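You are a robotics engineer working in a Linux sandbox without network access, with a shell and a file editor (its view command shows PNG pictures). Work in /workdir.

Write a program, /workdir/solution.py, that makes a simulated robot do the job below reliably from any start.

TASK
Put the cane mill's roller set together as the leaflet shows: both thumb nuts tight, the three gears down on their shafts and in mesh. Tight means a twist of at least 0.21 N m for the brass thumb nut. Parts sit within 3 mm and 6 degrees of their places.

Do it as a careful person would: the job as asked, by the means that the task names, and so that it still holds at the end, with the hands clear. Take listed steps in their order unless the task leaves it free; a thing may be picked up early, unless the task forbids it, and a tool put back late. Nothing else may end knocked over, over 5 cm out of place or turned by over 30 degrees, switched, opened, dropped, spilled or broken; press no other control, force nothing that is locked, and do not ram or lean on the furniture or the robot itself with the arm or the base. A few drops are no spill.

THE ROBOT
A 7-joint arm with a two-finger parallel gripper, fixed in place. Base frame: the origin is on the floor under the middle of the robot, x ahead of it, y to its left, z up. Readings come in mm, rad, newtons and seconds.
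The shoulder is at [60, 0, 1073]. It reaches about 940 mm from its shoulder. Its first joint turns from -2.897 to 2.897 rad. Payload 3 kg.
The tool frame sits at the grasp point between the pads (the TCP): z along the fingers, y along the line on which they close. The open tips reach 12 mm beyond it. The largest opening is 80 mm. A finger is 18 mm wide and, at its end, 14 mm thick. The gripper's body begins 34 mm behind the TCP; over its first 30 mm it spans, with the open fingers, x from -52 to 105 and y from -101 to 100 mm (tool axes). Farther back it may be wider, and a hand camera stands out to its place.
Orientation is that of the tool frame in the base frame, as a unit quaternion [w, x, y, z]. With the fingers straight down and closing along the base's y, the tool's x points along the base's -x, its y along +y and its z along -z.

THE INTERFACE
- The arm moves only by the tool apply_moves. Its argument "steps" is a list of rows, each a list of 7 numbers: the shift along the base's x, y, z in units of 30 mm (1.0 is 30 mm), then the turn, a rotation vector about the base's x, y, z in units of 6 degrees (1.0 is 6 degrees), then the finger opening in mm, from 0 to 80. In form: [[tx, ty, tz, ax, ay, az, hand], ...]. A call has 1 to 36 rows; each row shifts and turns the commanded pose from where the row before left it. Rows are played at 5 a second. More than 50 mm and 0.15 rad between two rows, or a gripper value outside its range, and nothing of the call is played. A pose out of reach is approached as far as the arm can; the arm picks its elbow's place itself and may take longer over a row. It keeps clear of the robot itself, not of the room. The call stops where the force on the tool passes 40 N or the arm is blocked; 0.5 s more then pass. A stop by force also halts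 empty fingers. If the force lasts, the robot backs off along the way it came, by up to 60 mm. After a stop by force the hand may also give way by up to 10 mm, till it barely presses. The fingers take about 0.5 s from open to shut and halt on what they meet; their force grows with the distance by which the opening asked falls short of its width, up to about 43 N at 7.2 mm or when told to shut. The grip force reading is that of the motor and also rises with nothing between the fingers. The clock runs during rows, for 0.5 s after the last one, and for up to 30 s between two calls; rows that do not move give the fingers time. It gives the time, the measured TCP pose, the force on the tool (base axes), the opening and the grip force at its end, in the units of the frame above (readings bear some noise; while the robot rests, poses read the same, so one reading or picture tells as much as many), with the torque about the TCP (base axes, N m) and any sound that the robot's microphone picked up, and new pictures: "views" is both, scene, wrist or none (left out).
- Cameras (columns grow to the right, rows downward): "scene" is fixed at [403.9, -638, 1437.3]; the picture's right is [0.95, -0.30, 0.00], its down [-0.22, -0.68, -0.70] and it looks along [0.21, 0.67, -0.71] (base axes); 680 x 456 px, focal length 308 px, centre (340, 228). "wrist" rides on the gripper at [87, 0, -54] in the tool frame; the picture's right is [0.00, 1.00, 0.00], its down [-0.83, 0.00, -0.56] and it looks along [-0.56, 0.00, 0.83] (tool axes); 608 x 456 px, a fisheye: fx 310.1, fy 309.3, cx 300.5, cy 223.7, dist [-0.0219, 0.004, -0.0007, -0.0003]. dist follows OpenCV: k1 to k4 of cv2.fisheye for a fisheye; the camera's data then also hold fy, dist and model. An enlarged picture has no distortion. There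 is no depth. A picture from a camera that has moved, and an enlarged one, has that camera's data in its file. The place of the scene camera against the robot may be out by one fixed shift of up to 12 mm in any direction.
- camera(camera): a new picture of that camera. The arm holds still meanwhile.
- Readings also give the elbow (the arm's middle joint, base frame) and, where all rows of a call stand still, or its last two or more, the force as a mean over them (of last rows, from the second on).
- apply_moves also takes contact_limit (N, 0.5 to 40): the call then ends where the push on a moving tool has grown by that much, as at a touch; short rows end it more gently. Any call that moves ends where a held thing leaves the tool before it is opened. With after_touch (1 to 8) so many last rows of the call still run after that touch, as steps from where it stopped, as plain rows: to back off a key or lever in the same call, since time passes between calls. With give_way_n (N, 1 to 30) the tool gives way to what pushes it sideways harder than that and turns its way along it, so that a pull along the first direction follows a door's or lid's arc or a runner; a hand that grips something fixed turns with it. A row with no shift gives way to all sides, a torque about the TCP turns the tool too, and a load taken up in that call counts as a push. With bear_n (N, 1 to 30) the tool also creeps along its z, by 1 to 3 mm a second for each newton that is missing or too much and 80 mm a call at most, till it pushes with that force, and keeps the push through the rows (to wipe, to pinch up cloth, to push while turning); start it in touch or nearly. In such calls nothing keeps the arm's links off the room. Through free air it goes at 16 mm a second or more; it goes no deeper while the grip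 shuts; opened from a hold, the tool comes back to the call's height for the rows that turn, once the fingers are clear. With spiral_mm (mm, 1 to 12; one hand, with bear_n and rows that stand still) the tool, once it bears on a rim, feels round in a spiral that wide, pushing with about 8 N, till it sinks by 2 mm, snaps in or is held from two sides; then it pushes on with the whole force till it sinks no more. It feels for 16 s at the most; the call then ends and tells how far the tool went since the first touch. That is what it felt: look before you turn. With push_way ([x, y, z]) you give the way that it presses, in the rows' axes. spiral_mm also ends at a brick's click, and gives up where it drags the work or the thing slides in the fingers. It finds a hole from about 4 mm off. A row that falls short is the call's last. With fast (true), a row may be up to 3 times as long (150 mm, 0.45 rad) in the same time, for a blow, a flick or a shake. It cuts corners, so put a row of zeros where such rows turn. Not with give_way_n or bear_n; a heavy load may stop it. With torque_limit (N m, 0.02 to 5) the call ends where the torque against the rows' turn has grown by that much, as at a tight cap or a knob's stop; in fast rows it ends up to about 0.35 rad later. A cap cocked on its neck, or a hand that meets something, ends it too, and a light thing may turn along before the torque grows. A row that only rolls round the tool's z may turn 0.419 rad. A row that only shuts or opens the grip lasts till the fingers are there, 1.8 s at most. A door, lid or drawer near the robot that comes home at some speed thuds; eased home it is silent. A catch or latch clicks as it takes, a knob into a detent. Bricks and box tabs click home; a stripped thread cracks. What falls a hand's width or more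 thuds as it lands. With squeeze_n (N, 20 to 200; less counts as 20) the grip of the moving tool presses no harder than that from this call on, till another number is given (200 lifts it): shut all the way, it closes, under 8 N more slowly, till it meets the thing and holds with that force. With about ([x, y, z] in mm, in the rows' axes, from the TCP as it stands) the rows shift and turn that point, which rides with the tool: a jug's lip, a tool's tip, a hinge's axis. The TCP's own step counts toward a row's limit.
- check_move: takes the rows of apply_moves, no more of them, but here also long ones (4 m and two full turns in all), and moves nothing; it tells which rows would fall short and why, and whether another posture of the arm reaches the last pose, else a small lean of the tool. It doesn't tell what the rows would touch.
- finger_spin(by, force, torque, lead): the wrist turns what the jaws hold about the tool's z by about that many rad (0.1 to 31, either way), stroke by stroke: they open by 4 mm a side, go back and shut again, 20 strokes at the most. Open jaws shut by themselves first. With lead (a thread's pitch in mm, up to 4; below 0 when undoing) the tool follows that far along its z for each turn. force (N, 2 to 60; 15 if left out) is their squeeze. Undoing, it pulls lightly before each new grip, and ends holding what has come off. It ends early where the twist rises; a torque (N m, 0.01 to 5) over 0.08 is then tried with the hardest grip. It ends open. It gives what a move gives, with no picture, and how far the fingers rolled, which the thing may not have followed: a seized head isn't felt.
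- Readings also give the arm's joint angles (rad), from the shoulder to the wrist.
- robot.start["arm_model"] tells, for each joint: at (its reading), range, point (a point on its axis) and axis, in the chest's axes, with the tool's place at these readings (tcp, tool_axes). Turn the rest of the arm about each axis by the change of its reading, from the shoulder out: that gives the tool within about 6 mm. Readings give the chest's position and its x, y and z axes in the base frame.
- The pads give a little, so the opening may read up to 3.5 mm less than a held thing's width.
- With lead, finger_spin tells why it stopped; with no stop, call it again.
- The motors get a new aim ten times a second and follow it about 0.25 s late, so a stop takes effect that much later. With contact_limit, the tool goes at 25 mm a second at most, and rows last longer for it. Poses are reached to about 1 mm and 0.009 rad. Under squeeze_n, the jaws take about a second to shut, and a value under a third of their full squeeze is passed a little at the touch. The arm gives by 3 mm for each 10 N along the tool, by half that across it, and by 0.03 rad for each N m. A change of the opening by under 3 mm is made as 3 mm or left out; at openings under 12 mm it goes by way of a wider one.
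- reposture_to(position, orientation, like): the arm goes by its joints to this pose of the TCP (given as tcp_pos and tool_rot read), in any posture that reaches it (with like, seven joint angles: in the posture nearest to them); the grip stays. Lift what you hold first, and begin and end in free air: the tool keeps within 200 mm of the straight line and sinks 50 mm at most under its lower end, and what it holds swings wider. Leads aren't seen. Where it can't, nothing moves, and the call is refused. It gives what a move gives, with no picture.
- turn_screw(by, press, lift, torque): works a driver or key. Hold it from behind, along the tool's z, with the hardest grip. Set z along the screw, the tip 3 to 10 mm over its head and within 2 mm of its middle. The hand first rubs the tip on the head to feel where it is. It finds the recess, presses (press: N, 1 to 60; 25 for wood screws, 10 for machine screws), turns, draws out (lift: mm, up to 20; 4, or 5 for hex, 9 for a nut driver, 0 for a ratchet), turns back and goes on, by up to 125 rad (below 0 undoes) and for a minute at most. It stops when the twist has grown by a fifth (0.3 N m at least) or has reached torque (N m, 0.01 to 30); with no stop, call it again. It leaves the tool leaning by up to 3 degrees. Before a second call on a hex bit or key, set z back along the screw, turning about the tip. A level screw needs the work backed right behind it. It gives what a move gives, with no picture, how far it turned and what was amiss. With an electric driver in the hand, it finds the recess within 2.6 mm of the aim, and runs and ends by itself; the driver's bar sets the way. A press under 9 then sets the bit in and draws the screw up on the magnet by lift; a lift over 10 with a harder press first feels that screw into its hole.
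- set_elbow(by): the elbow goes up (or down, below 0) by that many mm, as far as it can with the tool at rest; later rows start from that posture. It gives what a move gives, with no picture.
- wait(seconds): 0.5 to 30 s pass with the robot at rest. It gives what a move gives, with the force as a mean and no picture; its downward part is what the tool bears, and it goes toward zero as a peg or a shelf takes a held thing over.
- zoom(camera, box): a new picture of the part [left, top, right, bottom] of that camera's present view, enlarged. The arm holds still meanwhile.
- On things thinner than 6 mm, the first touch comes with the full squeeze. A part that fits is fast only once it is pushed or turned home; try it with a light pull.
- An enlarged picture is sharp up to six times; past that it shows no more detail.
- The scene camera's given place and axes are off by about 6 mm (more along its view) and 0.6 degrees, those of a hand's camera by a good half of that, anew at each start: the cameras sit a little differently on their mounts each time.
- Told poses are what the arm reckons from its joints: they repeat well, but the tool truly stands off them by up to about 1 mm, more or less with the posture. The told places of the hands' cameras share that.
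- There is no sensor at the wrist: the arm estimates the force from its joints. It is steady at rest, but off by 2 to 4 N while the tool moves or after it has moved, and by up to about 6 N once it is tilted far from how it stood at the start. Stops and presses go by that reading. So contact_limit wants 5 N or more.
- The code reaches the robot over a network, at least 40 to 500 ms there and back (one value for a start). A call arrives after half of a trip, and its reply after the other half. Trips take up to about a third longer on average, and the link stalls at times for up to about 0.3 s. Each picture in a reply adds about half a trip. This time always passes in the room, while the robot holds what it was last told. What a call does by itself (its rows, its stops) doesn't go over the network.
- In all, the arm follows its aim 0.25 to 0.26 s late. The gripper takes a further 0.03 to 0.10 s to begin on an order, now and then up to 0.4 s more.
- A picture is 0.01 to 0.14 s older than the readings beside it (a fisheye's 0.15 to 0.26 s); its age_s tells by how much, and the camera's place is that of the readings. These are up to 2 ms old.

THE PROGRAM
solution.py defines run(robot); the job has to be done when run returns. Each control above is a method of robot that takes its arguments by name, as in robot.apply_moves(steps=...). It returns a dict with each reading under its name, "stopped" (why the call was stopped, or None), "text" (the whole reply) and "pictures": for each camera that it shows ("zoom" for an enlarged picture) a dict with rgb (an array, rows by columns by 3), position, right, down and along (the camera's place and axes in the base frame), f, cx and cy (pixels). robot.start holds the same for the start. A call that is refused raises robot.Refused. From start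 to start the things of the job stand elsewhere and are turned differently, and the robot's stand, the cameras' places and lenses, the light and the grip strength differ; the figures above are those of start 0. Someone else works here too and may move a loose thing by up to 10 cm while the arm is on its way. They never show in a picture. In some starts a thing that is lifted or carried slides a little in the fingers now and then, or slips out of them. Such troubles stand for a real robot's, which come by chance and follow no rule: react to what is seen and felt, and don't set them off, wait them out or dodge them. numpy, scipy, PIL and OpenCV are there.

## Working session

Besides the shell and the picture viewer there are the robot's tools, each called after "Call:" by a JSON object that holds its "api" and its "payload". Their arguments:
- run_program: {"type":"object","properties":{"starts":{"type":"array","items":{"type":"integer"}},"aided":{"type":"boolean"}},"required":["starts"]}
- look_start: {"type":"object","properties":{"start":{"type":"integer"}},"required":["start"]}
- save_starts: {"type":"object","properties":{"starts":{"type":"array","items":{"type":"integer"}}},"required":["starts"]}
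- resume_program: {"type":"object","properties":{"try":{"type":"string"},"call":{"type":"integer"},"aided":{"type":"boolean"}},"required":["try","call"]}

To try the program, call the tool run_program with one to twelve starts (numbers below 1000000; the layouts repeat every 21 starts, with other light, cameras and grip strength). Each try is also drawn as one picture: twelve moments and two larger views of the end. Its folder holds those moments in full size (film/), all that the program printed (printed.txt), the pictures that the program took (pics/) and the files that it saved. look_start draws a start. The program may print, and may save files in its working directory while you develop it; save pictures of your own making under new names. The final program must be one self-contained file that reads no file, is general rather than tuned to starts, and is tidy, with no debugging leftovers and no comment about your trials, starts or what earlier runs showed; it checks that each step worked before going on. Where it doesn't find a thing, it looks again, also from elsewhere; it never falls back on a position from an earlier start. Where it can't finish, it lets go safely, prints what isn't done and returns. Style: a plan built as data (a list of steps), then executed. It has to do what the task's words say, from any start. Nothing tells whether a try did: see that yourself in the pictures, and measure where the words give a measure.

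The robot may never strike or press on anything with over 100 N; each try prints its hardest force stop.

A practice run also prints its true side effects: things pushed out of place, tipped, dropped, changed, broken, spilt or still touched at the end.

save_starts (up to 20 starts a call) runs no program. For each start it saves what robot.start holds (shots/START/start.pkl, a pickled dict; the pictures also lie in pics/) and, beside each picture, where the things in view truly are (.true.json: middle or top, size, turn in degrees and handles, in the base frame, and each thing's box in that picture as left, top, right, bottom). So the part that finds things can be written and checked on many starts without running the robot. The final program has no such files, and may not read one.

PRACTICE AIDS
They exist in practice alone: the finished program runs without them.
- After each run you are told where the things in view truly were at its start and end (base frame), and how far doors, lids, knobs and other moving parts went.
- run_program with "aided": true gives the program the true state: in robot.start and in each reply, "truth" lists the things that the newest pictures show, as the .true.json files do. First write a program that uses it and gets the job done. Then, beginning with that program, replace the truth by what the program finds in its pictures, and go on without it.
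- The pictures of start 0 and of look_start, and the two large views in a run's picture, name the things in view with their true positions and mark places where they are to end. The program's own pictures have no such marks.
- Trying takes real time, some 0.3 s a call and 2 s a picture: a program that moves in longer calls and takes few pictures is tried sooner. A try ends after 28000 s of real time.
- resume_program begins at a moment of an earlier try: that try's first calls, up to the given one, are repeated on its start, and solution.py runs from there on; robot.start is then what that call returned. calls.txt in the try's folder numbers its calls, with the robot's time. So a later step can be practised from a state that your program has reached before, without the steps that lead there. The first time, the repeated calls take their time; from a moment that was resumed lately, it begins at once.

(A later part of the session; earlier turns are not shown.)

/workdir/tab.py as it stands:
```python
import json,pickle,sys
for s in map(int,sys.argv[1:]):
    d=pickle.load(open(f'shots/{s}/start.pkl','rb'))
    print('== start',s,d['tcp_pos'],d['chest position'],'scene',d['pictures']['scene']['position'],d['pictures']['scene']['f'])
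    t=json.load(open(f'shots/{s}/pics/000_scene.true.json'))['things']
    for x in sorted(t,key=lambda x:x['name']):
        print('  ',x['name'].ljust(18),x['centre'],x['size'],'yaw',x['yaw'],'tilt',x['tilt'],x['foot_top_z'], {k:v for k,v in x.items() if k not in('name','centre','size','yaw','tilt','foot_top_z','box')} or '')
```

View /workdir/v/sc0.png

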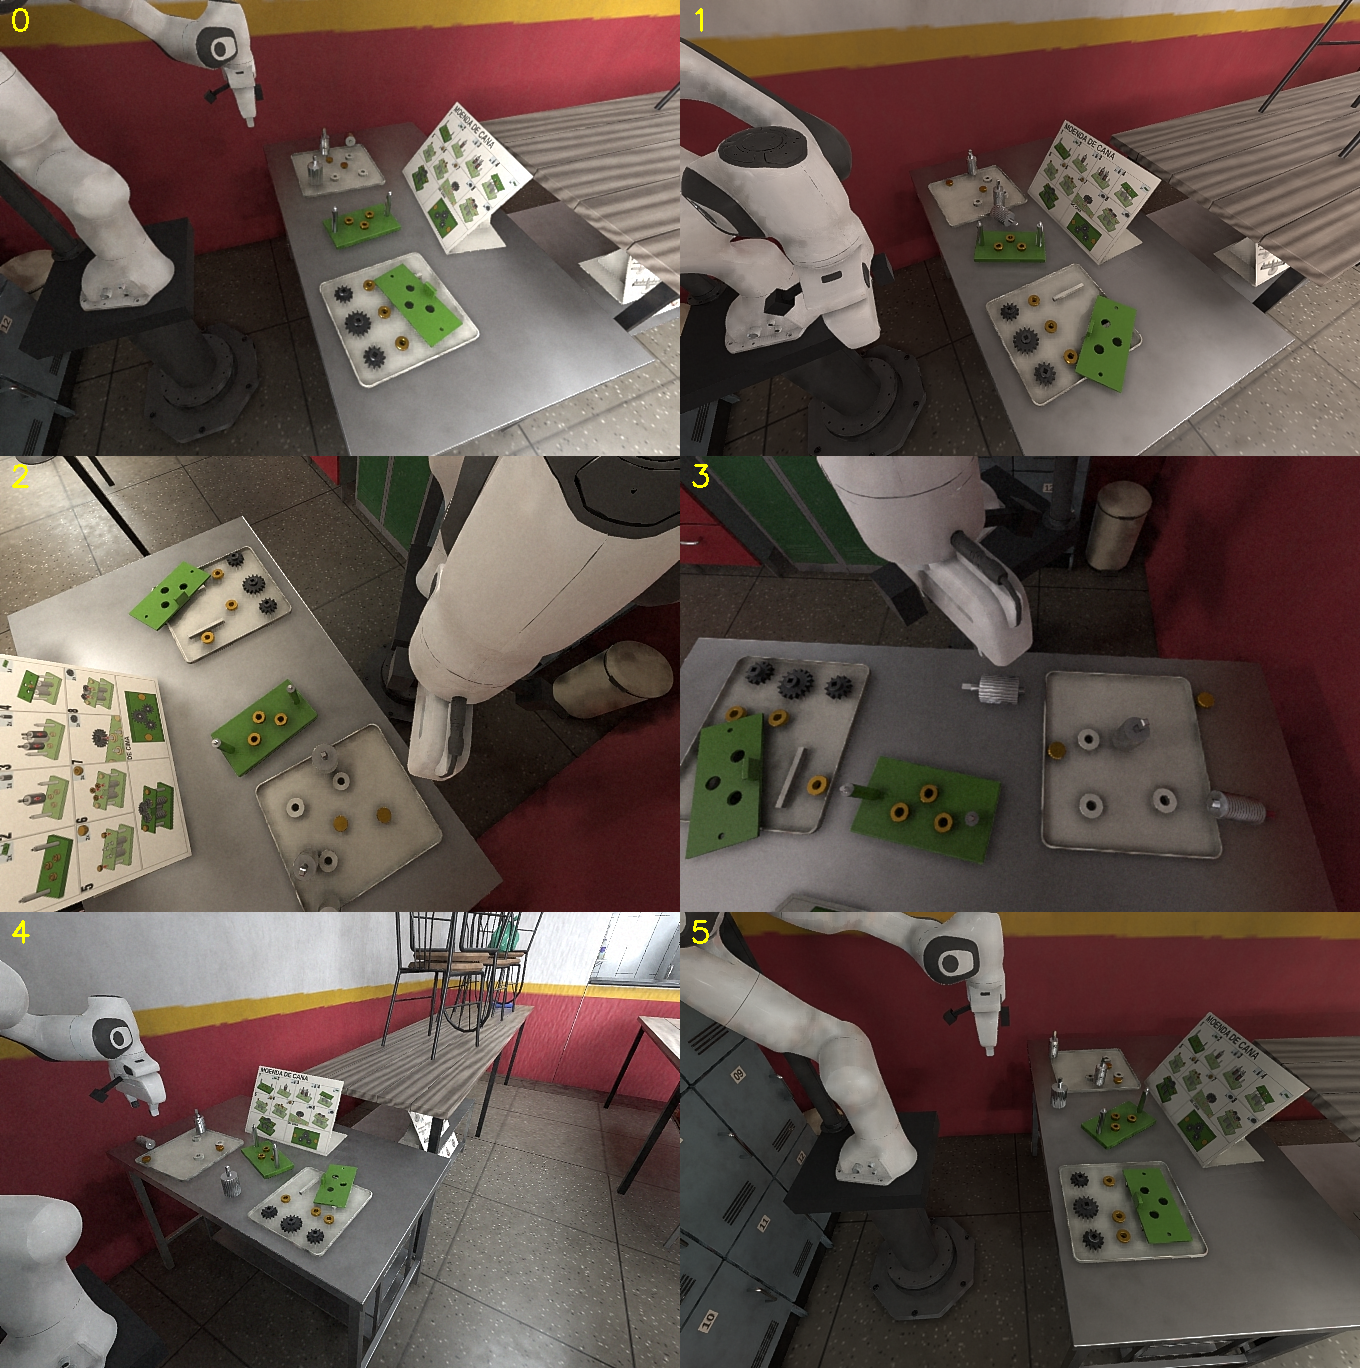

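View /workdir/v/sc6.png

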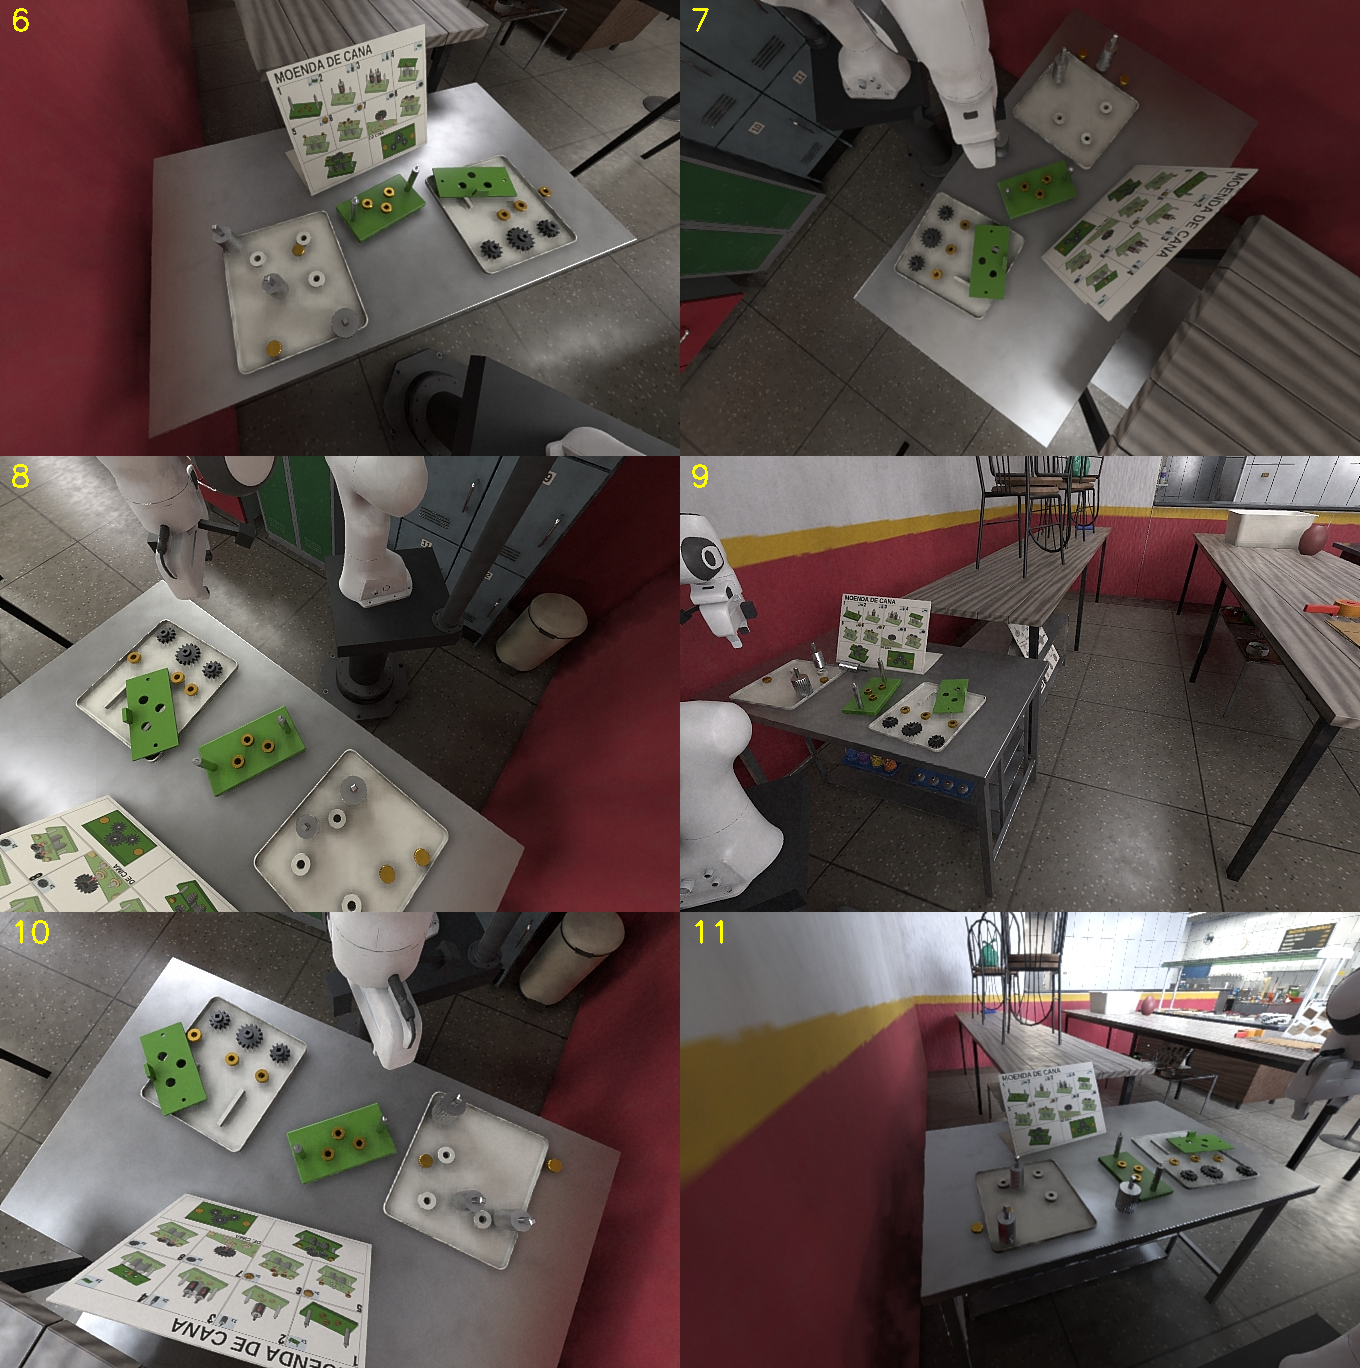

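View /workdir/v/sc12.png

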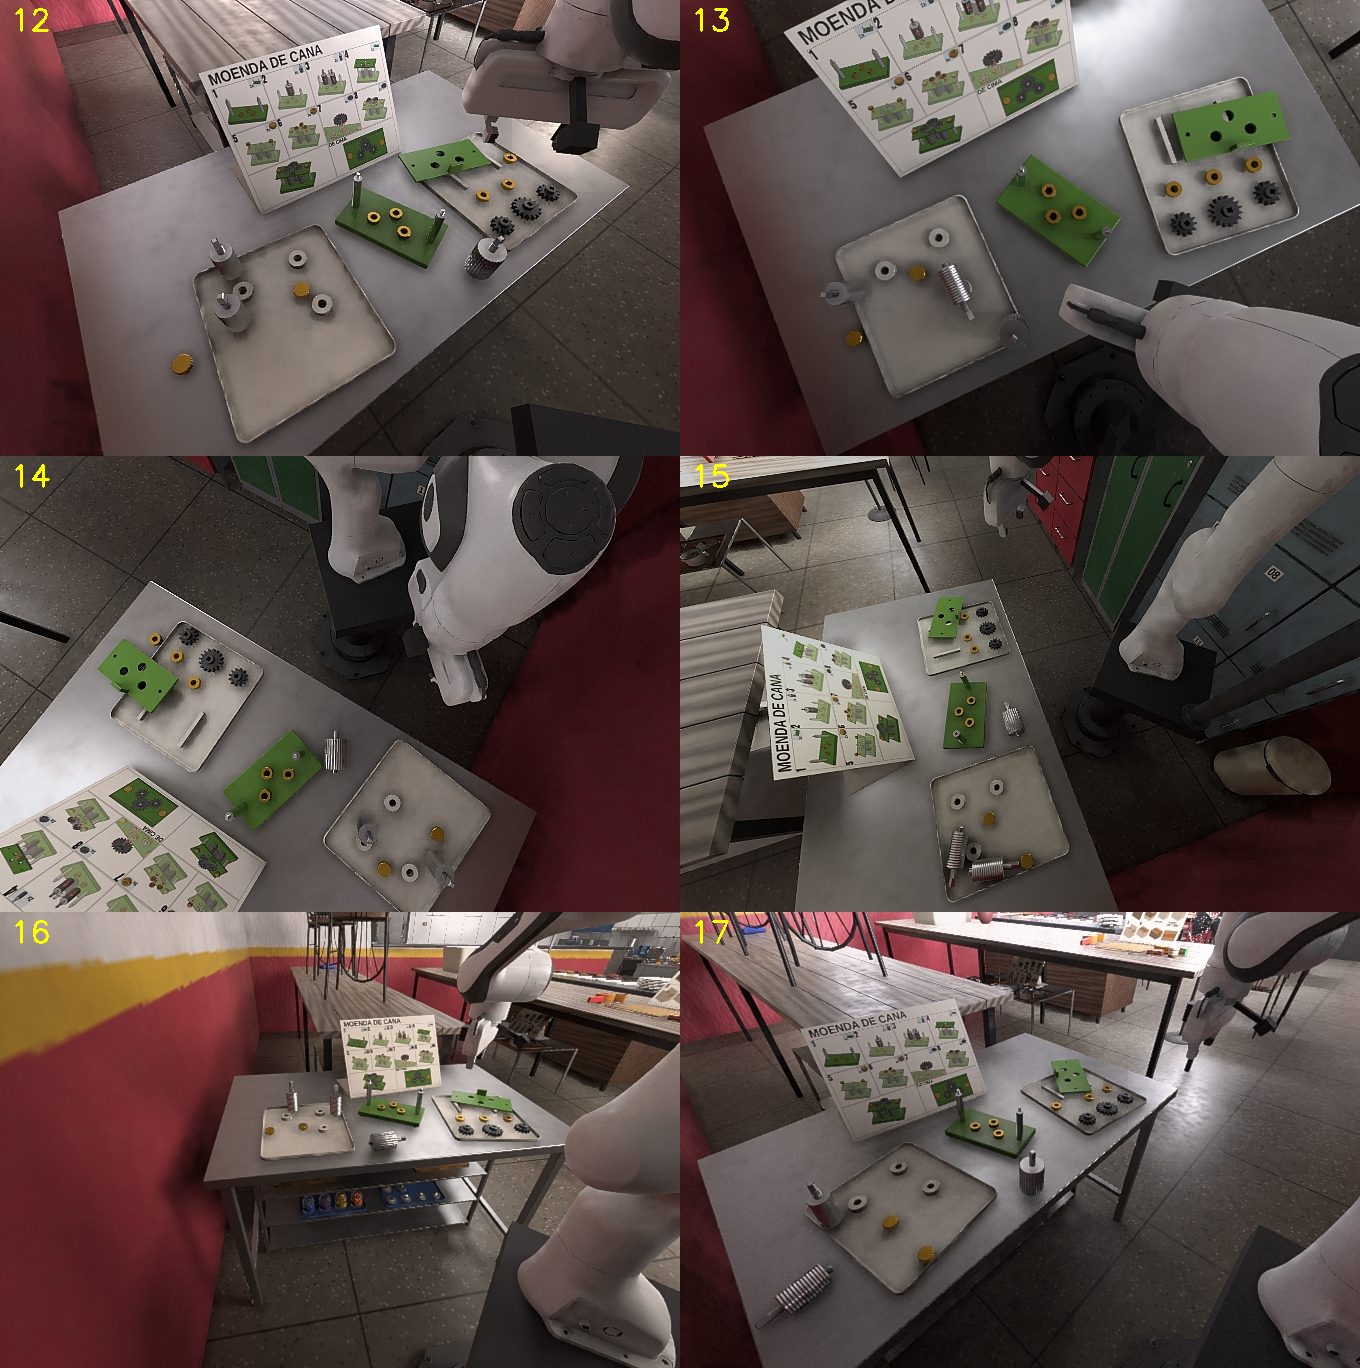

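```bash
cd /workdir; cat > solution.py <<'E'
import numpy as np, cv2
def run(robot):
    def z(name,box,cam='scene'):
        r=robot.zoom(camera=cam,box=box)
        p=r['pictures']['zoom']
        print(name,{k:(v if k!='rgb' else v.shape) for k,v in p.items()})
        cv2.imwrite(name+'.png',p['rgb'][:,:,::-1])
        return r
    r=z('leaf',[190,20,410,220]); print(r['text']); print(r.keys())
    z('leafa',[200,50,310,125])
    z('leafb',[290,35,400,110])
    z('leafc',[210,100,320,175])
    z('leafd',[295,80,405,155])
    z('leafe',[240,145,350,220])
    z('leaff',[310,115,420,190])
    z('frame',[325,165,465,275])
    z('tray',[390,125,530,235])
    z('gears',[460,150,590,250])
    z('roll',[180,225,300,345])
    z('big',[440,220,540,295])
    print([m for m in dir(robot) if not m.startswith('_')])
E
```

```text
(no output)
```

Call:
{"api": "run_program", "payload": {"starts": [12], "aided": true}}

```text
start 12: the program ran to its end; ended at 8 s after 12 calls; force stops 0; side effects: none; picture: runs/003_start12/film.png
truly, at the start (base frame, mm): cane mill frame middle [468.0, 458.0, 800.0], turned -112.0 degrees; large mill roller middle [391.0, 277.0, 799.0], turned 126.0 degrees; brass bush middle [593.0, 248.0, 751.0], turned -176.0 degrees; large gear middle [575.0, 150.0, 755.0], turned -45.0 degrees; small mill roller middle [203.0, 708.0, 803.0], turned 111.0 degrees; brass bush middle [644.0, 183.0, 751.0], turned -60.0 degrees; small gear middle [513.0, 213.0, 755.0], turned -28.0 degrees; small mill roller middle [295.0, 758.0, 803.0], turned -138.0 degrees; brass bush middle [745.0, 164.0, 751.0], turned 169.0 degrees; small gear middle [637.0, 88.0, 755.0], turned -11.0 degrees; bearing plate middle [702.0, 338.0,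 771.0], turned -61.0 degrees; brass thumb nut middle [279.0, 613.0, 753.0], turned 35.0 degrees; brass thumb nut middle [118.0, 773.0, 749.0], turned 152.0 degrees; gear tray middle [647.0, 223.0, 748.0], turned -45.0 degrees
truly, at the end (base frame, mm): cane mill frame middle [468.0, 458.0, 800.0], turned -112.0 degrees; large mill roller middle [391.0, 277.0, 799.0], turned 126.0 degrees; brass bush middle [593.0, 248.0, 751.0], turned -176.0 degrees; large gear middle [575.0, 150.0, 755.0], turned -45.0 degrees; small mill roller middle [203.0, 708.0, 803.0], turned 111.0 degrees; brass bush middle [644.0, 183.0, 751.0], turned -60.0 degrees; small gear middle [513.0, 213.0, 755.0], turned -28.0 degrees; small mill roller middle [295.0, 758.0, 803.0], turned -138.0 degrees; brass bush middle [745.0, 164.0, 751.0], turned 169.0 degrees; small gear middle [637.0, 88.0, 755.0], turned -11.0 degrees; bearing plate middle [702.0, 338.0, 771.0], turned -61.0 degrees; brass thumb nut middle [279.0, 613.0, 753.0], turned 35.0 degrees; brass thumb nut middle [118.0, 773.0, 749.0], turned 152.0 degrees; gear tray middle [647.0, 223.0, 748.0], turned -45.0 degrees
: array([ 0.5808,  0.1077, -0.8069]), 'f': 1824.6, 'cx': 309.6, 'cy': 1173.4, 'age_s': 0.045, 'rgb': (456, 680, 3)}
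leafc {'position': array([  60.4,  501.9, 1275.6]), 'right': array([ 0.1823, -0.9832,  0.    ]), 'down': array([-0.7934, -0.1471, -0.5907]), 'along': array([ 0.5808,  0.1077, -0.8069]), 'f': 1824.6, 'cx': 796.0, 'cy': 778.2, 'age_s': 0.022, 'rgb': (456, 680, 3)}
leafd {'position': array([  60.4,  501.9, 1275.6]), 'right': array([ 0.1823, -0.9832,  0.    ]), 'down': array([-0.7934, -0.1471, -0.5907]), 'along': array([ 0.5808,  0.1077, -0.8069]), 'f': 1824.6, 'cx': 279.2, 'cy': 899.8, 'age_s': 0.03, 'rgb': (456, 680, 3)}
leafe {'position': array([  60.4,  501.9, 1275.6]), 'right': array([ 0.1823, -0.9832,  0.    ]), 'down': array([-0.7934, -0.1471, -0.5907]), 'along': array([ 0.5808,  0.1077, -0.8069]), 'f': 1824.6, 'cx': 613.6, 'cy': 504.6, 'age_s': 0.021, 'rgb': (456, 680, 3)}
leaff {'position': array([  60.4,  501.9, 1275.6]), 'right': array([ 0.1823, -0.9832,  0.    ]), 'down': array([-0.7934, -0.1471, -0.5907]), 'along': array([ 0.5808,  0.1077, -0.8069]), 'f': 1824.6, 'cx': 188.0, 'cy': 687.0, 'age_s': 0.018, 'rgb': (456, 680, 3)}
frame {'position': array([  60.4,  501.9, 1275.6]), 'right': array([ 0.1823, -0.9832,  0.    ]), 'down': array([-0.7934, -0.1471, -0.5907]), 'along': array([ 0.5808,  0.1077, -0.8069]), 'f': 1244.1, 'cx': 112.0, 'cy': 261.2, 'age_s': 0.025, 'rgb': (456, 680, 3)}
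tray {'position': array([  60.4,  501.9, 1275.6]), 'right': array([ 0.1823, -0.9832,  0.    ]), 'down': array([-0.7934, -0.1471, -0.5907]), 'along': array([ 0.5808,  0.1077, -0.8069]), 'f': 1244.1, 'cx': -157.5, 'cy': 427.0, 'age_s': 0.029, 'rgb': (456, 680, 3)}
gears {'position': array([  60.4,  501.9, 1275.6]), 'right': array([ 0.1823, -0.9832,  0.    ]), 'down': array([-0.7934, -0.1471, -0.5907]), 'along': array([ 0.5808,  0.1077, -0.8069]), 'f': 1368.5, 'cx': -503.6, 'cy': 355.7, 'age_s': 0.027, 'rgb': (456, 680, 3)}
roll {'position': array([  60.4,  501.9, 1275.6]), 'right': array([ 0.1823, -0.9832,  0.    ]), 'down': array([-0.7934, -0.1471, -0.5907]), 'along': array([ 0.5808,  0.1077, -0.8069]), 'f': 1140.4, 'cx': 720.0, 'cy': 11.4, 'age_s': 0.028, 'rgb': (456, 680, 3)}
big {'position': array([  60.4,  501.9, 1275.6]), 'right': array([ 0.1823, -0.9832,  0.    ]), 'down': array([-0.7934, -0.1471, -0.5907]), 'along': array([ 0.5808,  0.1077, -0.8069]), 'f': 1824.6, 'cx': -572.0, 'cy': 48.6, 'age_s': 0.045, 'rgb': (456, 680, 3)}
['Refused', 'start']
```

```bash
cd /workdir/runs/003_start12; ls -R . | head -60; cat calls.txt; head -c 2500 printed.txt; python3 -c "
import cv2,numpy as np
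I=[cv2.imread(n+'.png') for n in 'leafa leafb leafc leafd leafe leaff'.split()]
cv2.imwrite('../../v/leaf.png',np.vstack([np.hstack(I[i:i+2]) for i in (0,2,4)]))
I=[cv2.imread(n+'.png') for n in 'leaf frame tray gears roll big'.split()]
cv2.imwrite('../../v/parts.png',np.vstack([np.hstack(I[i:i+2]) for i in (0,2,4)]))
"
```

```text
.:
big.png
calls.txt
film
film.png
frame.png
gears.png
leaf.png
leafa.png
leafb.png
leafc.png
leafd.png
leafe.png
leaff.png
pics
printed.txt
roll.png
solution.py
tray.png

./film:
00_0s.png
01_0s.png
02_0s.png
03_6s.png
04_6s.png
05_6s.png
06_6s.png
07_6s.png
08_6s.png
09_8s.png
10_8s.png
11_8s.png

./pics:
000_scene.json
000_scene.png
000_wrist.json
000_wrist.png
001_zoom.json
001_zoom.png
002_zoom.json
002_zoom.png
003_zoom.json
003_zoom.png
004_zoom.json
004_zoom.png
005_zoom.json
005_zoom.png
006_zoom.json
006_zoom.png
007_zoom.json
007_zoom.png
008_zoom.json
008_zoom.png
009_zoom.json
009_zoom.png
011_zoom.json
011_zoom.png
012_zoom.json
1 0.3 s zoom
2 0.9 s zoom
3 1.6 s zoom
4 2.3 s zoom
5 2.9 s zoom
6 3.5 s zoom
7 4.2 s zoom
8 5.0 s zoom
9 5.6 s zoom
10 6.2 s zoom
11 6.9 s zoom
12 7.6 s zoom
leaf {'position': array([  60.4,  501.9, 1275.6]), 'right': array([ 0.1823, -0.9832,  0.    ]), 'down': array([-0.7934, -0.1471, -0.5907]), 'along': array([ 0.5808,  0.1077, -0.8069]), 'f': 684.2, 'cx': 431.2, 'cy': 474.2, 'age_s': 0.02, 'rgb': (456, 680, 3)}
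2.28 times; it has an f, cx and cy of its own
dict_keys(['stopped', 'text', '2.28 times; it has an f, cx and cy of its own', 'truth', 'pictures'])
leafa {'position': array([  60.4,  501.9, 1275.6]), 'right': array([ 0.1823, -0.9832,  0.    ]), 'down': array([-0.7934, -0.1471, -0.5907]), 'along': array([ 0.5808,  0.1077, -0.8069]), 'f': 1824.6, 'cx': 856.8, 'cy': 1082.2, 'age_s': 0.038, 'rgb': (456, 680, 3)}
leafb {'position': array([  60.4,  501.9, 1275.6]), 'right': array([ 0.1823, -0.9832,  0.    ]), 'down': array([-0.7934, -0.1471, -0.5907]), 'along': array([ 0.5808,  0.1077, -0.8069]), 'f': 1824.6, 'cx': 309.6, 'cy': 1173.4, 'age_s': 0.045, 'rgb': (456, 680, 3)}
leafc {'position': array([  60.4,  501.9, 1275.6]), 'right': array([ 0.1823, -0.9832,  0.    ]), 'down': array([-0.7934, -0.1471, -0.5907]), 'along': array([ 0.5808,  0.1077, -0.8069]), 'f': 1824.6, 'cx': 796.0, 'cy': 778.2, 'age_s': 0.022, 'rgb': (456, 680, 3)}
leafd {'position': array([  60.4,  501.9, 1275.6]), 'right': array([ 0.1823, -0.9832,  0.    ]), 'down': array([-0.7934, -0.1471, -0.5907]), 'along': array([ 0.5808,  0.1077, -0.8069]), 'f': 1824.6, 'cx': 279.2, 'cy': 899.8, 'age_s': 0.03, 'rgb': (456, 680, 3)}
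leafe {'position': array([  60.4,  501.9, 1275.6]), 'right': array([ 0.1823, -0.9832,  0.    ]), 'down': array([-0.7934, -0.1471, -0.5907]), 'along': array([ 0.5808,  0.1077, -0.8069]), 'f': 1824.6, 'cx': 613.6, 'cy': 504.6, 'age_s': 0.021, 'rgb': (456, 680, 3)}
leaff {'position': array([  60.4,  501.9, 1275.6]), 'right': array([ 0.1823, -0.9832,  0.    ]), 'down': array([-0.7934, -0.1471, -0.5907]), 'along': array([ 0.5808,  0.1077, -0.8069]), 'f': 1824.6, 'cx': 188.0, 'cy': 687.0, 'age_s': 0.018, 'rgb': (456, 680, 3)}
frame {'position': array([  60.4,  501.9, 1275.6]), 'right': array([ 0.1823, -0.9832,  0.    ]), 'down': array([-0.7934, -0.1471, -0.5907]), 'along': array([ 0.5808,  0.1077, -0.8069]), 'f': 1244.1, 'cx': 112.0, 'cy': 261.2, 'age_s': 0.025, 'rgb': (456, 680, 3)}
tray {'position': array([  60.4,  501.9, 1275.6]), 'right': array([ 0.1823, -0.9832,  0.    ]), 'down': array([-0.7934, -0.1471, -0.5907]), 'along': array([ 0.5808,  0.1077, -0.8069]), 'f': 1244.1, 'cx': -157.5, 'cy': 427.0, 'age_s': 0.029, 'rgb': (45
```

View /workdir/v/leaf.png

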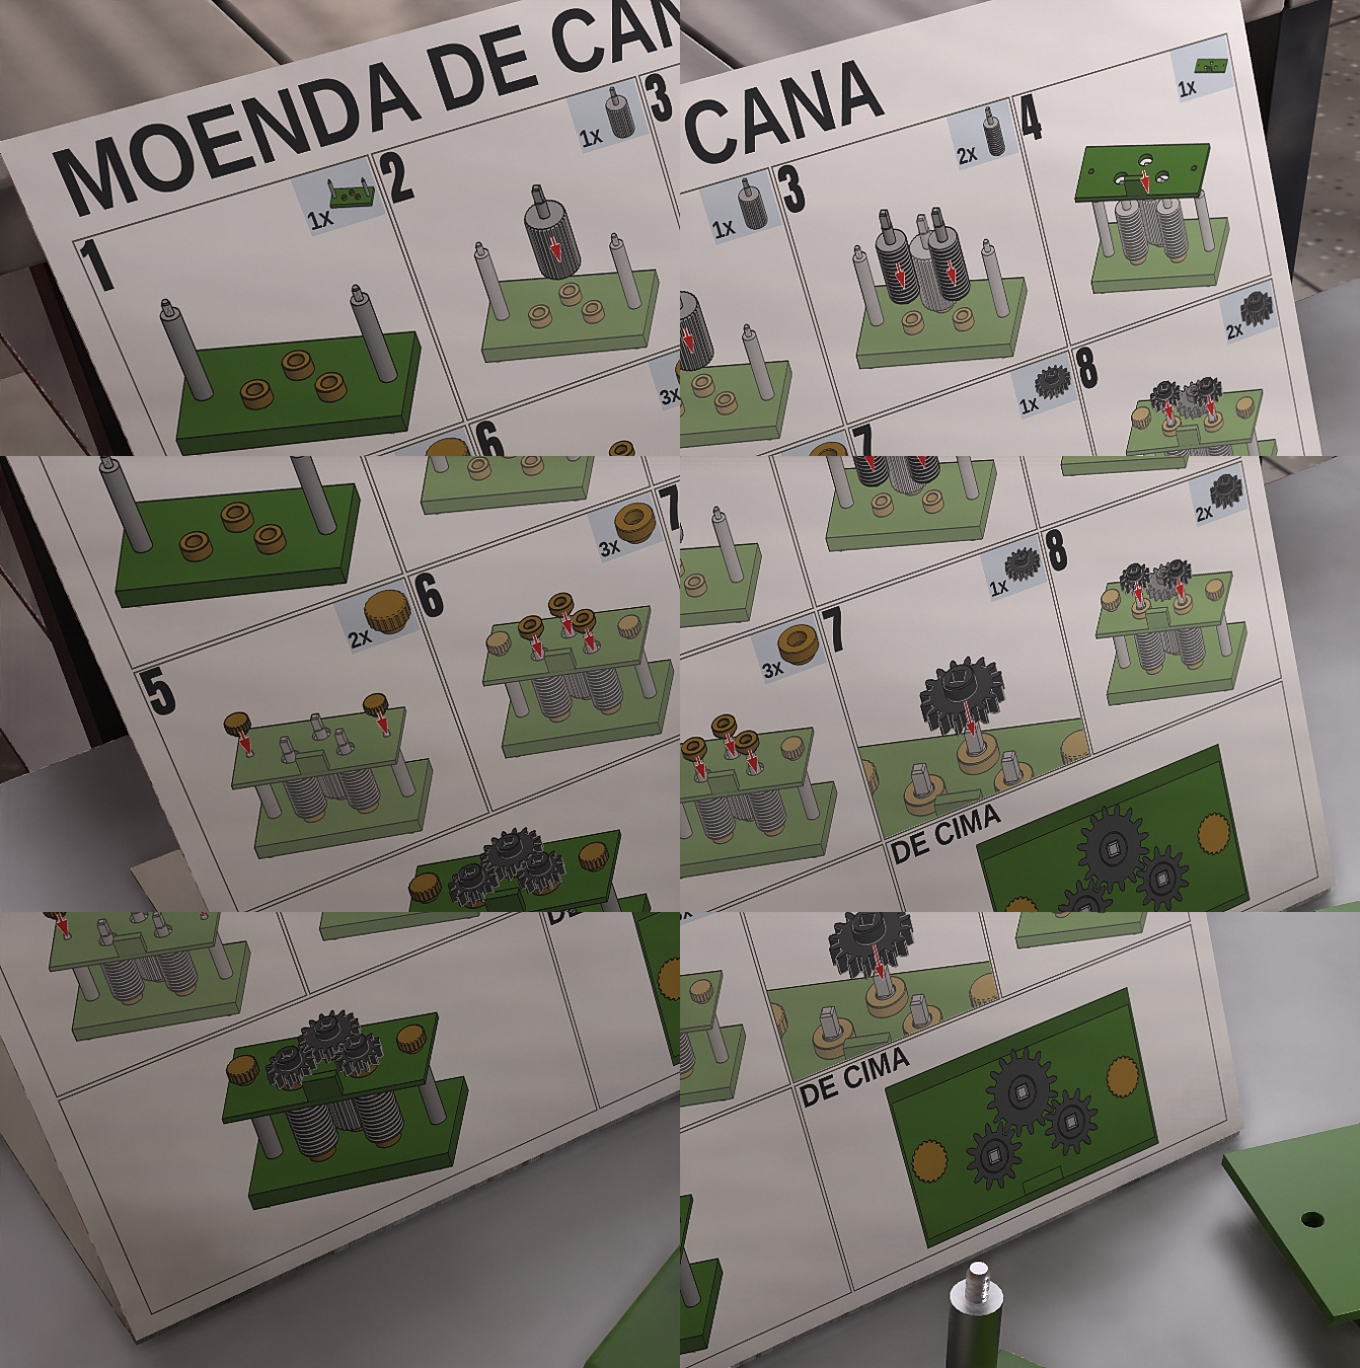

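View /workdir/v/parts.png

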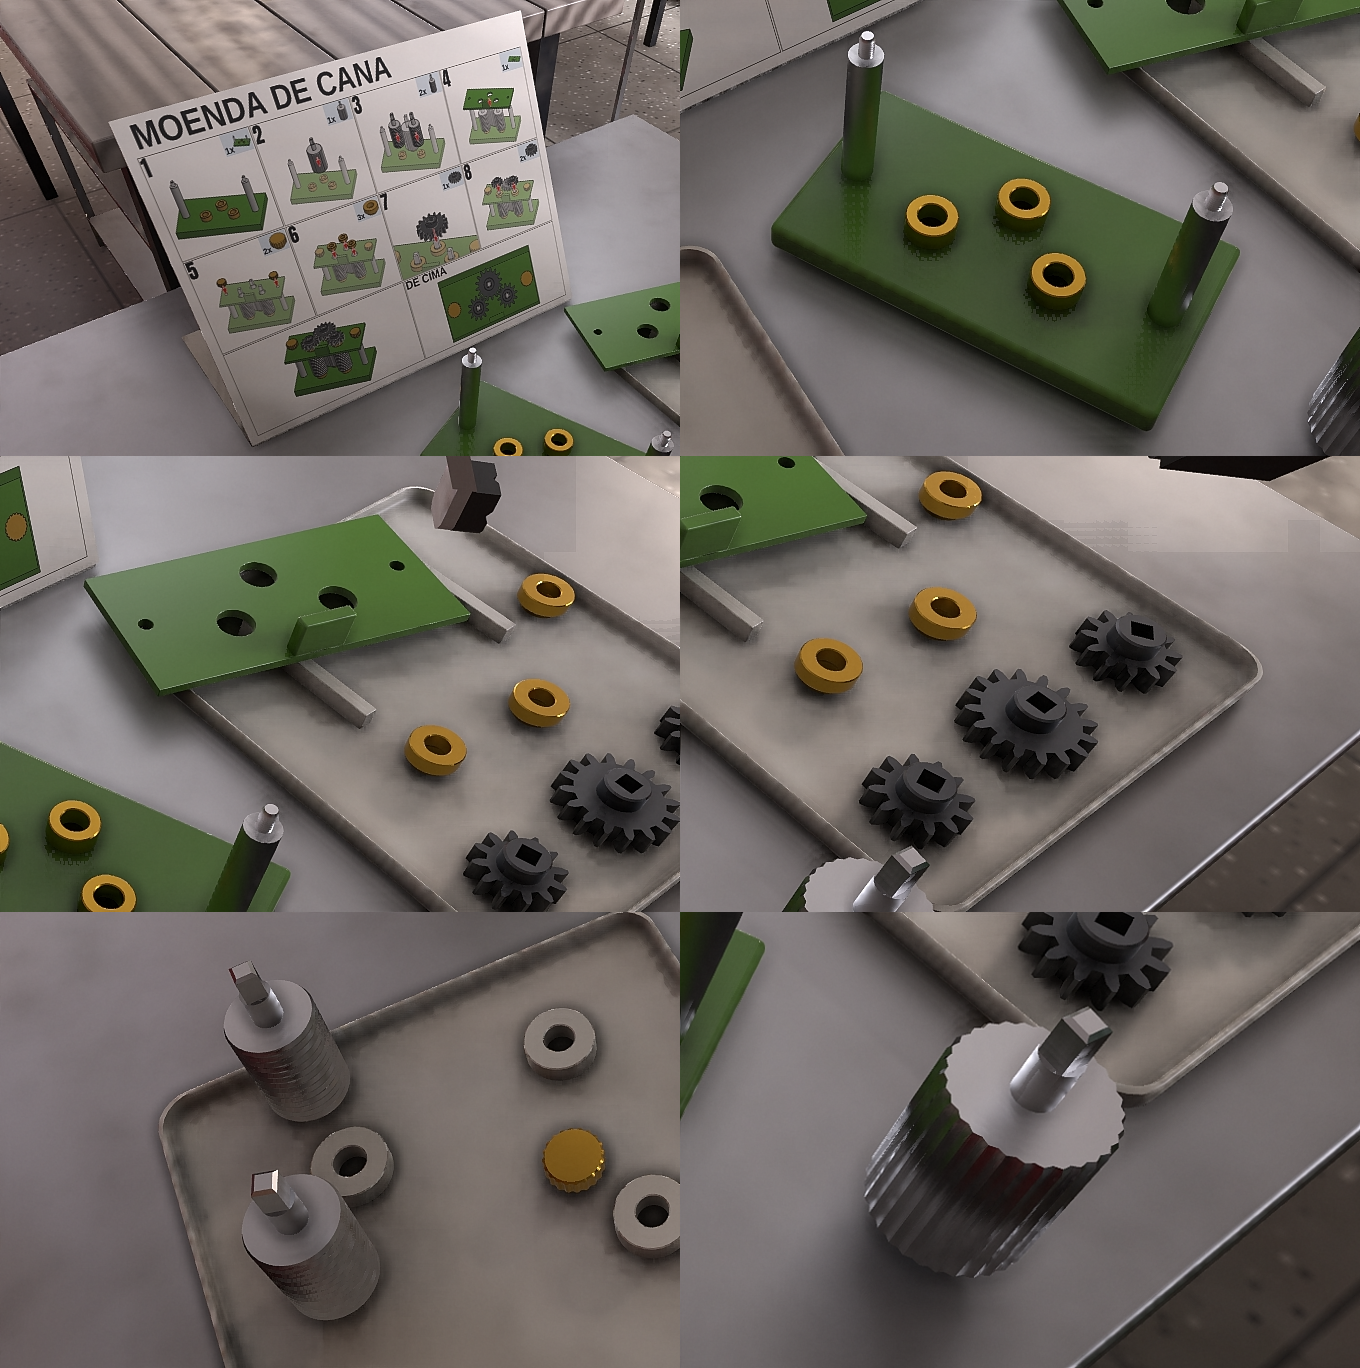

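View /workdir/runs/003_start12/film.png

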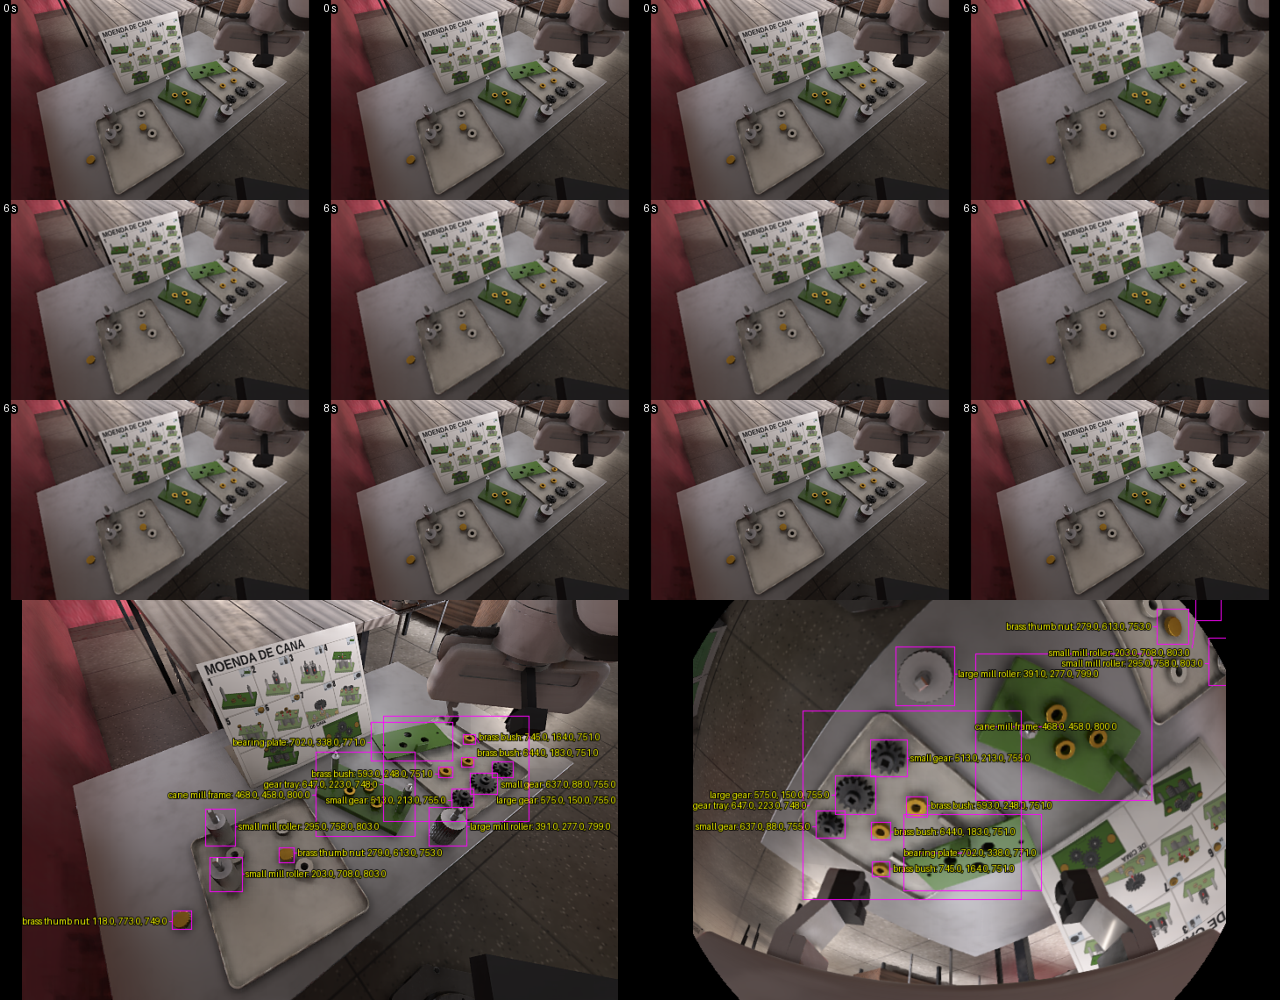

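```bash
cd /workdir
cat > base.py <<'E'
import numpy as np, cv2, pickle, json
from scipy.spatial.transform import Rotation as Rot
def quat2R(q): return Rot.from_quat([q[1],q[2],q[3],q[0]]).as_matrix()
def Rz(a): return Rot.from_rotvec([0,0,a]).as_matrix()
DOWN=np.diag([-1.,1,-1])
def tool(yaw,pitch=0,roll=0): return Rz(yaw)@DOWN@Rot.from_rotvec([0,pitch,0]).as_matrix()@Rot.from_rotvec([roll,0,0]).as_matrix()
class A:
    def __init__(s,robot):
        s.r=robot; s.take(robot.start); s.hand=80; s.log=[]; s.truth=robot.start.get('truth')
    def take(s,r):
        if 'tcp_pos' in r:
            s.last=r; s.p=np.array(r['tcp_pos'],float); s.R=quat2R(r['tool_rot']); s.q=np.array(r['joint angles'])
        return r
    def go(s,p,R=None,hand=None,step=40,tail=0,**kw):
        if hand is not None: s.hand=hand
        R=s.R if R is None else R
        d=np.array(p,float)-s.p; w=Rot.from_matrix(R@s.R.T).as_rotvec()
        n=int(max(1,np.ceil(np.linalg.norm(d)/step),np.ceil(np.linalg.norm(w)/0.14)))
        row=[*(d/n/30),*(np.degrees(w)/n/6),s.hand]
        rows=[list(map(float,row))]*n+[[0,0,0,0,0,0,s.hand]]*tail
        while rows:
            r=s.take(s.r.apply_moves(steps=rows[:36],**kw)); rows=rows[36:]
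            if r['stopped']: print('STOP',r['stopped']); break
        s.err=(s.p-np.array(p),np.degrees(Rot.from_matrix(s.R@R.T).as_rotvec()))
        return r
    def shot(s,name,box=None,cam='wrist'):
        r=s.r.zoom(camera=cam,box=[int(b) for b in box]) if box is not None else s.r.camera(camera=cam)
        p=r['pictures']['zoom' if box is not None else cam]
        s.log.append(dict(name=name,pic=p,p=s.p.copy(),R=s.R.copy(),q=s.q.copy(),truth=r.get('truth')))
        return p
    def save(s): pickle.dump(s.log,open('log.pkl','wb'))
    def fish(s,X):
        c=s.R.T@(np.array(X)-s.p)-np.array([87,0,-54.])
        v=np.array([c[1],c@[-.8269,0,-.5623],c@[-.5623,0,.8269]])
        r=np.hypot(v[0],v[1]); th=np.arctan2(r,v[2]); td=th*(1-.0219*th**2+.004*th**4)
        return np.array([300.5+310*td*v[0]/r,223.7+309.3*td*v[1]/r]),np.linalg.norm(v)
    def zoomat(s,name,X,half):
        u,d=s.fish(X); h=max(38,310*half/d)
        return s.shot(name,[max(0,u[0]-h*4/3),max(0,u[1]-h),min(608,u[0]+h*4/3),min(456,u[1]+h)])
E
cat > e1.py <<'E'
def run(robot):
    a=A(robot); np.set_printoptions(precision=2,suppress=True)
    print(a.truth)
    F=np.array([468,458,770.])
    az=np.arctan2(458,408)
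    def view(name,X,yaw,pitch,dist,half,full=False):
        R=tool(yaw,pitch)
        along=R@np.array([-.5623,0,.8269])
        p=np.array(X)-along*dist-R@np.array([87,0,-54.])
        r=a.go(p,R); print(name,a.err,a.q,r['contact_force'],r['clock'])
        if full: a.shot(name+'f')
        pic=a.zoomat(name,X,half)
        print({k:(v if k!='rgb' else v.shape) for k,v in pic.items()})
        return r
    r=view('f0',F+[0,0,30],az,np.radians(20),300,130,True); print(r['text'])
    for i,(y,pt) in enumerate([(0,34),(-60,34),(-100,10),(-50,0),(0,0),(60,0),(100,10),(50,25)]):
        view('f%d'%(i+1),F+[0,0,30],az+np.radians(y),np.radians(pt),290,125)
    a.go([468,400,1000],tool(az))
    for d in ([0.3,0,0],[0.3,0,0],[0,0.3,0],[0,0,-0.3],[1,0,0],[0,0,0],[-2,0,0],[0,0,0]):
        p=a.p.copy(); a.go(a.p+d); print(d,a.p-p,a.err[1])
    a.save()
E
cat base.py e1.py > solution.py
```

```text
(no output)
```

Call:
{"api": "run_program", "payload": {"starts": [12], "aided": true}}

```text
start 12: the program ran to its end; ended at 39 s after 28 calls; force stops 0; side effects: none; picture: runs/004_start12/film.png
truly, at the start (base frame, mm): cane mill frame middle [468.0, 458.0, 800.0], turned -112.0 degrees; large mill roller middle [391.0, 277.0, 799.0], turned 126.0 degrees; brass bush middle [593.0, 248.0, 751.0], turned -176.0 degrees; large gear middle [575.0, 150.0, 755.0], turned -45.0 degrees; small mill roller middle [203.0, 708.0, 803.0], turned 111.0 degrees; brass bush middle [644.0, 183.0, 751.0], turned -60.0 degrees; small gear middle [513.0, 213.0, 755.0], turned -28.0 degrees; small mill roller middle [295.0, 758.0, 803.0], turned -138.0 degrees; brass bush middle [745.0, 164.0, 751.0], turned 169.0 degrees; small gear middle [637.0, 88.0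, 755.0], turned -11.0 degrees; bearing plate middle [702.0, 338.0, 771.0], turned -61.0 degrees; brass thumb nut middle [279.0, 613.0, 753.0], turned 35.0 degrees; brass thumb nut middle [118.0, 773.0, 749.0], turned 152.0 degrees; gear tray middle [647.0, 223.0, 748.0], turned -45.0 degrees
truly, at the end (base frame, mm): cane mill frame middle [468.0, 458.0, 800.0], turned -112.0 degrees; large mill roller middle [391.0, 277.0, 799.0], turned 126.0 degrees; brass bush middle [593.0, 248.0, 751.0], turned -176.0 degrees; large gear middle [575.0, 150.0, 755.0], turned -45.0 degrees; small mill roller middle [203.0, 708.0, 803.0], turned 111.0 degrees; brass bush middle [644.0, 183.0, 751.0], turned -60.0 degrees; small gear middle [513.0, 213.0, 755.0], turned -28.0 degrees; small mill roller middle [295.0, 758.0, 803.0], turned -138.0 degrees; brass bush middle [745.0, 164.0, 751.0], turned 169.0 degrees; small gear middle [637.0, 88.0, 755.0], turned -11.0 degrees; bearing plate middle [702.0, 338.0, 771.0], turned -61.0 degrees; brass thumb nut middle [279.0, 613.0, 753.0], turned 35.0 degrees; brass thumb nut middle [118.0, 773.0, 749.0], turned 152.0 degrees; gear tray middle [647.0, 223.0, 748.0], turned -45.0 degrees; leaflet middle [660.0, 666.0, 873.0], turned -46.0 degrees; roller tray middle [237.0, 628.0, 748.0], turned -51.0 degrees
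, array([-0.24,  0.08, -0.34])) [ 0.92  0.28 -0.05  1.91  0.23  0.93  1.64] [-0.3, -0.3, 1.1] 11.2
{'position': array([ 394.5,  552.4, 1063.7]), 'right': array([ 0.79,  0.62, -0.  ]), 'down': array([ 0.57, -0.72,  0.41]), 'along': array([ 0.25, -0.32, -0.91]), 'f': 426.4, 'cx': 303.8, 'cy': 305.1, 'age_s': 0.202, 'rgb': (608, 608, 3)}
f4 (array([-1.17, -0.45, -0.  ]), array([-0.23,  0.12,  0.55])) [ 0.92  0.15  0.03  2.1  -0.01  0.89  0.97] [0.2, -1.0, 1.5] 14.1
{'position': array([ 303.7,  463. , 1040. ]), 'right': array([ 0.02,  1.  , -0.  ]), 'down': array([ 0.83, -0.02,  0.56]), 'along': array([ 0.56, -0.02, -0.83]), 'f': 429.8, 'cx': 303.8, 'cy': 302.2, 'age_s': 0.208, 'rgb': (608, 608, 3)}
f5 (array([ 0.1,  0.4, -0.1]), array([ 0.22,  0.35, -0.15])) [ 0.79  0.07  0.05  2.21  0.01  0.86 -0.  ] [-0.4, 0.0, 0.0] 17.2
{'position': array([ 359.2,  337.2, 1040. ]), 'right': array([-0.74,  0.67,  0.01]), 'down': array([0.56, 0.61, 0.56]), 'along': array([ 0.37,  0.42, -0.83]), 'f': 426.4, 'cx': 308.4, 'cy': 305.3, 'age_s': 0.189, 'rgb': (608, 608, 3)}
f6 (array([ 0.31, -0.08, -0.3 ]), array([ 0.13,  0.19, -0.07])) [ 0.73  0.19 -0.01  2.06  0.01  0.9  -1.17] [-1.3, -1.5, 0.6] 20.4
{'position': array([ 518.7,  303.6, 1039.3]), 'right': array([-0.95, -0.31,  0.  ]), 'down': array([-0.26,  0.78,  0.57]), 'along': array([-0.18,  0.54, -0.82]), 'f': 427.9, 'cx': 305.0, 'cy': 305.1, 'age_s': 0.19, 'rgb': (608, 608, 3)}
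f7 (array([-0.69, -0.69,  0.01]), array([ 0.26, -0.21,  0.17])) [ 0.76  0.28  0.06  1.92 -0.24  0.92 -1.63] [-0.6, -1.5, -0.3] 23.1
{'position': array([ 567.1,  395.6, 1064.9]), 'right': array([-0.53, -0.85, -0.01]), 'down': array([-0.78,  0.48,  0.41]), 'along': array([-0.35,  0.22, -0.91]), 'f': 427.9, 'cx': 305.0, 'cy': 305.1, 'age_s': 0.206, 'rgb': (608, 608, 3)}
f8 (array([0.38, 0.42, 0.06]), array([ 0.  ,  0.23, -0.13])) [ 0.96  0.48 -0.01  1.56 -0.29  1.44 -0.68] [-1.1, -2.6, 0.7] 26.2
{'position': array([ 474.7,  413.3, 1086.2]), 'right': array([-0.99, -0.14,  0.01]), 'down': array([-0.14,  0.98,  0.16]), 'along': array([-0.03,  0.16, -0.99]), 'f': 426.4, 'cx': 306.1, 'cy': 306.3, 'age_s': 0.187, 'rgb': (608, 608, 3)}
[0.3, 0, 0] [ 0.1  0.3 -0.3] [-0.    0.    0.21]
[0.3, 0, 0] [-0.1  0.   0.1] [0. 0. 0.]
[0, 0.3, 0] [0.1 0.  0. ] [0. 0. 0.]
[0, 0, -0.3] [0. 0. 0.] [0. 0. 0.]
[1, 0, 0] [ 0.8  0.2 -0.6] [-0.15  0.06 -0.  ]
[0, 0, 0] [0.  0.1 0.1] [ 0.15 -0.06  0.  ]
[-2, 0, 0] [-1.9  0.9 -0.1] [0. 0. 0.]
[0, 0, 0] [ 0.1 -0.2 -0.2] [0. 0. 0.]
```

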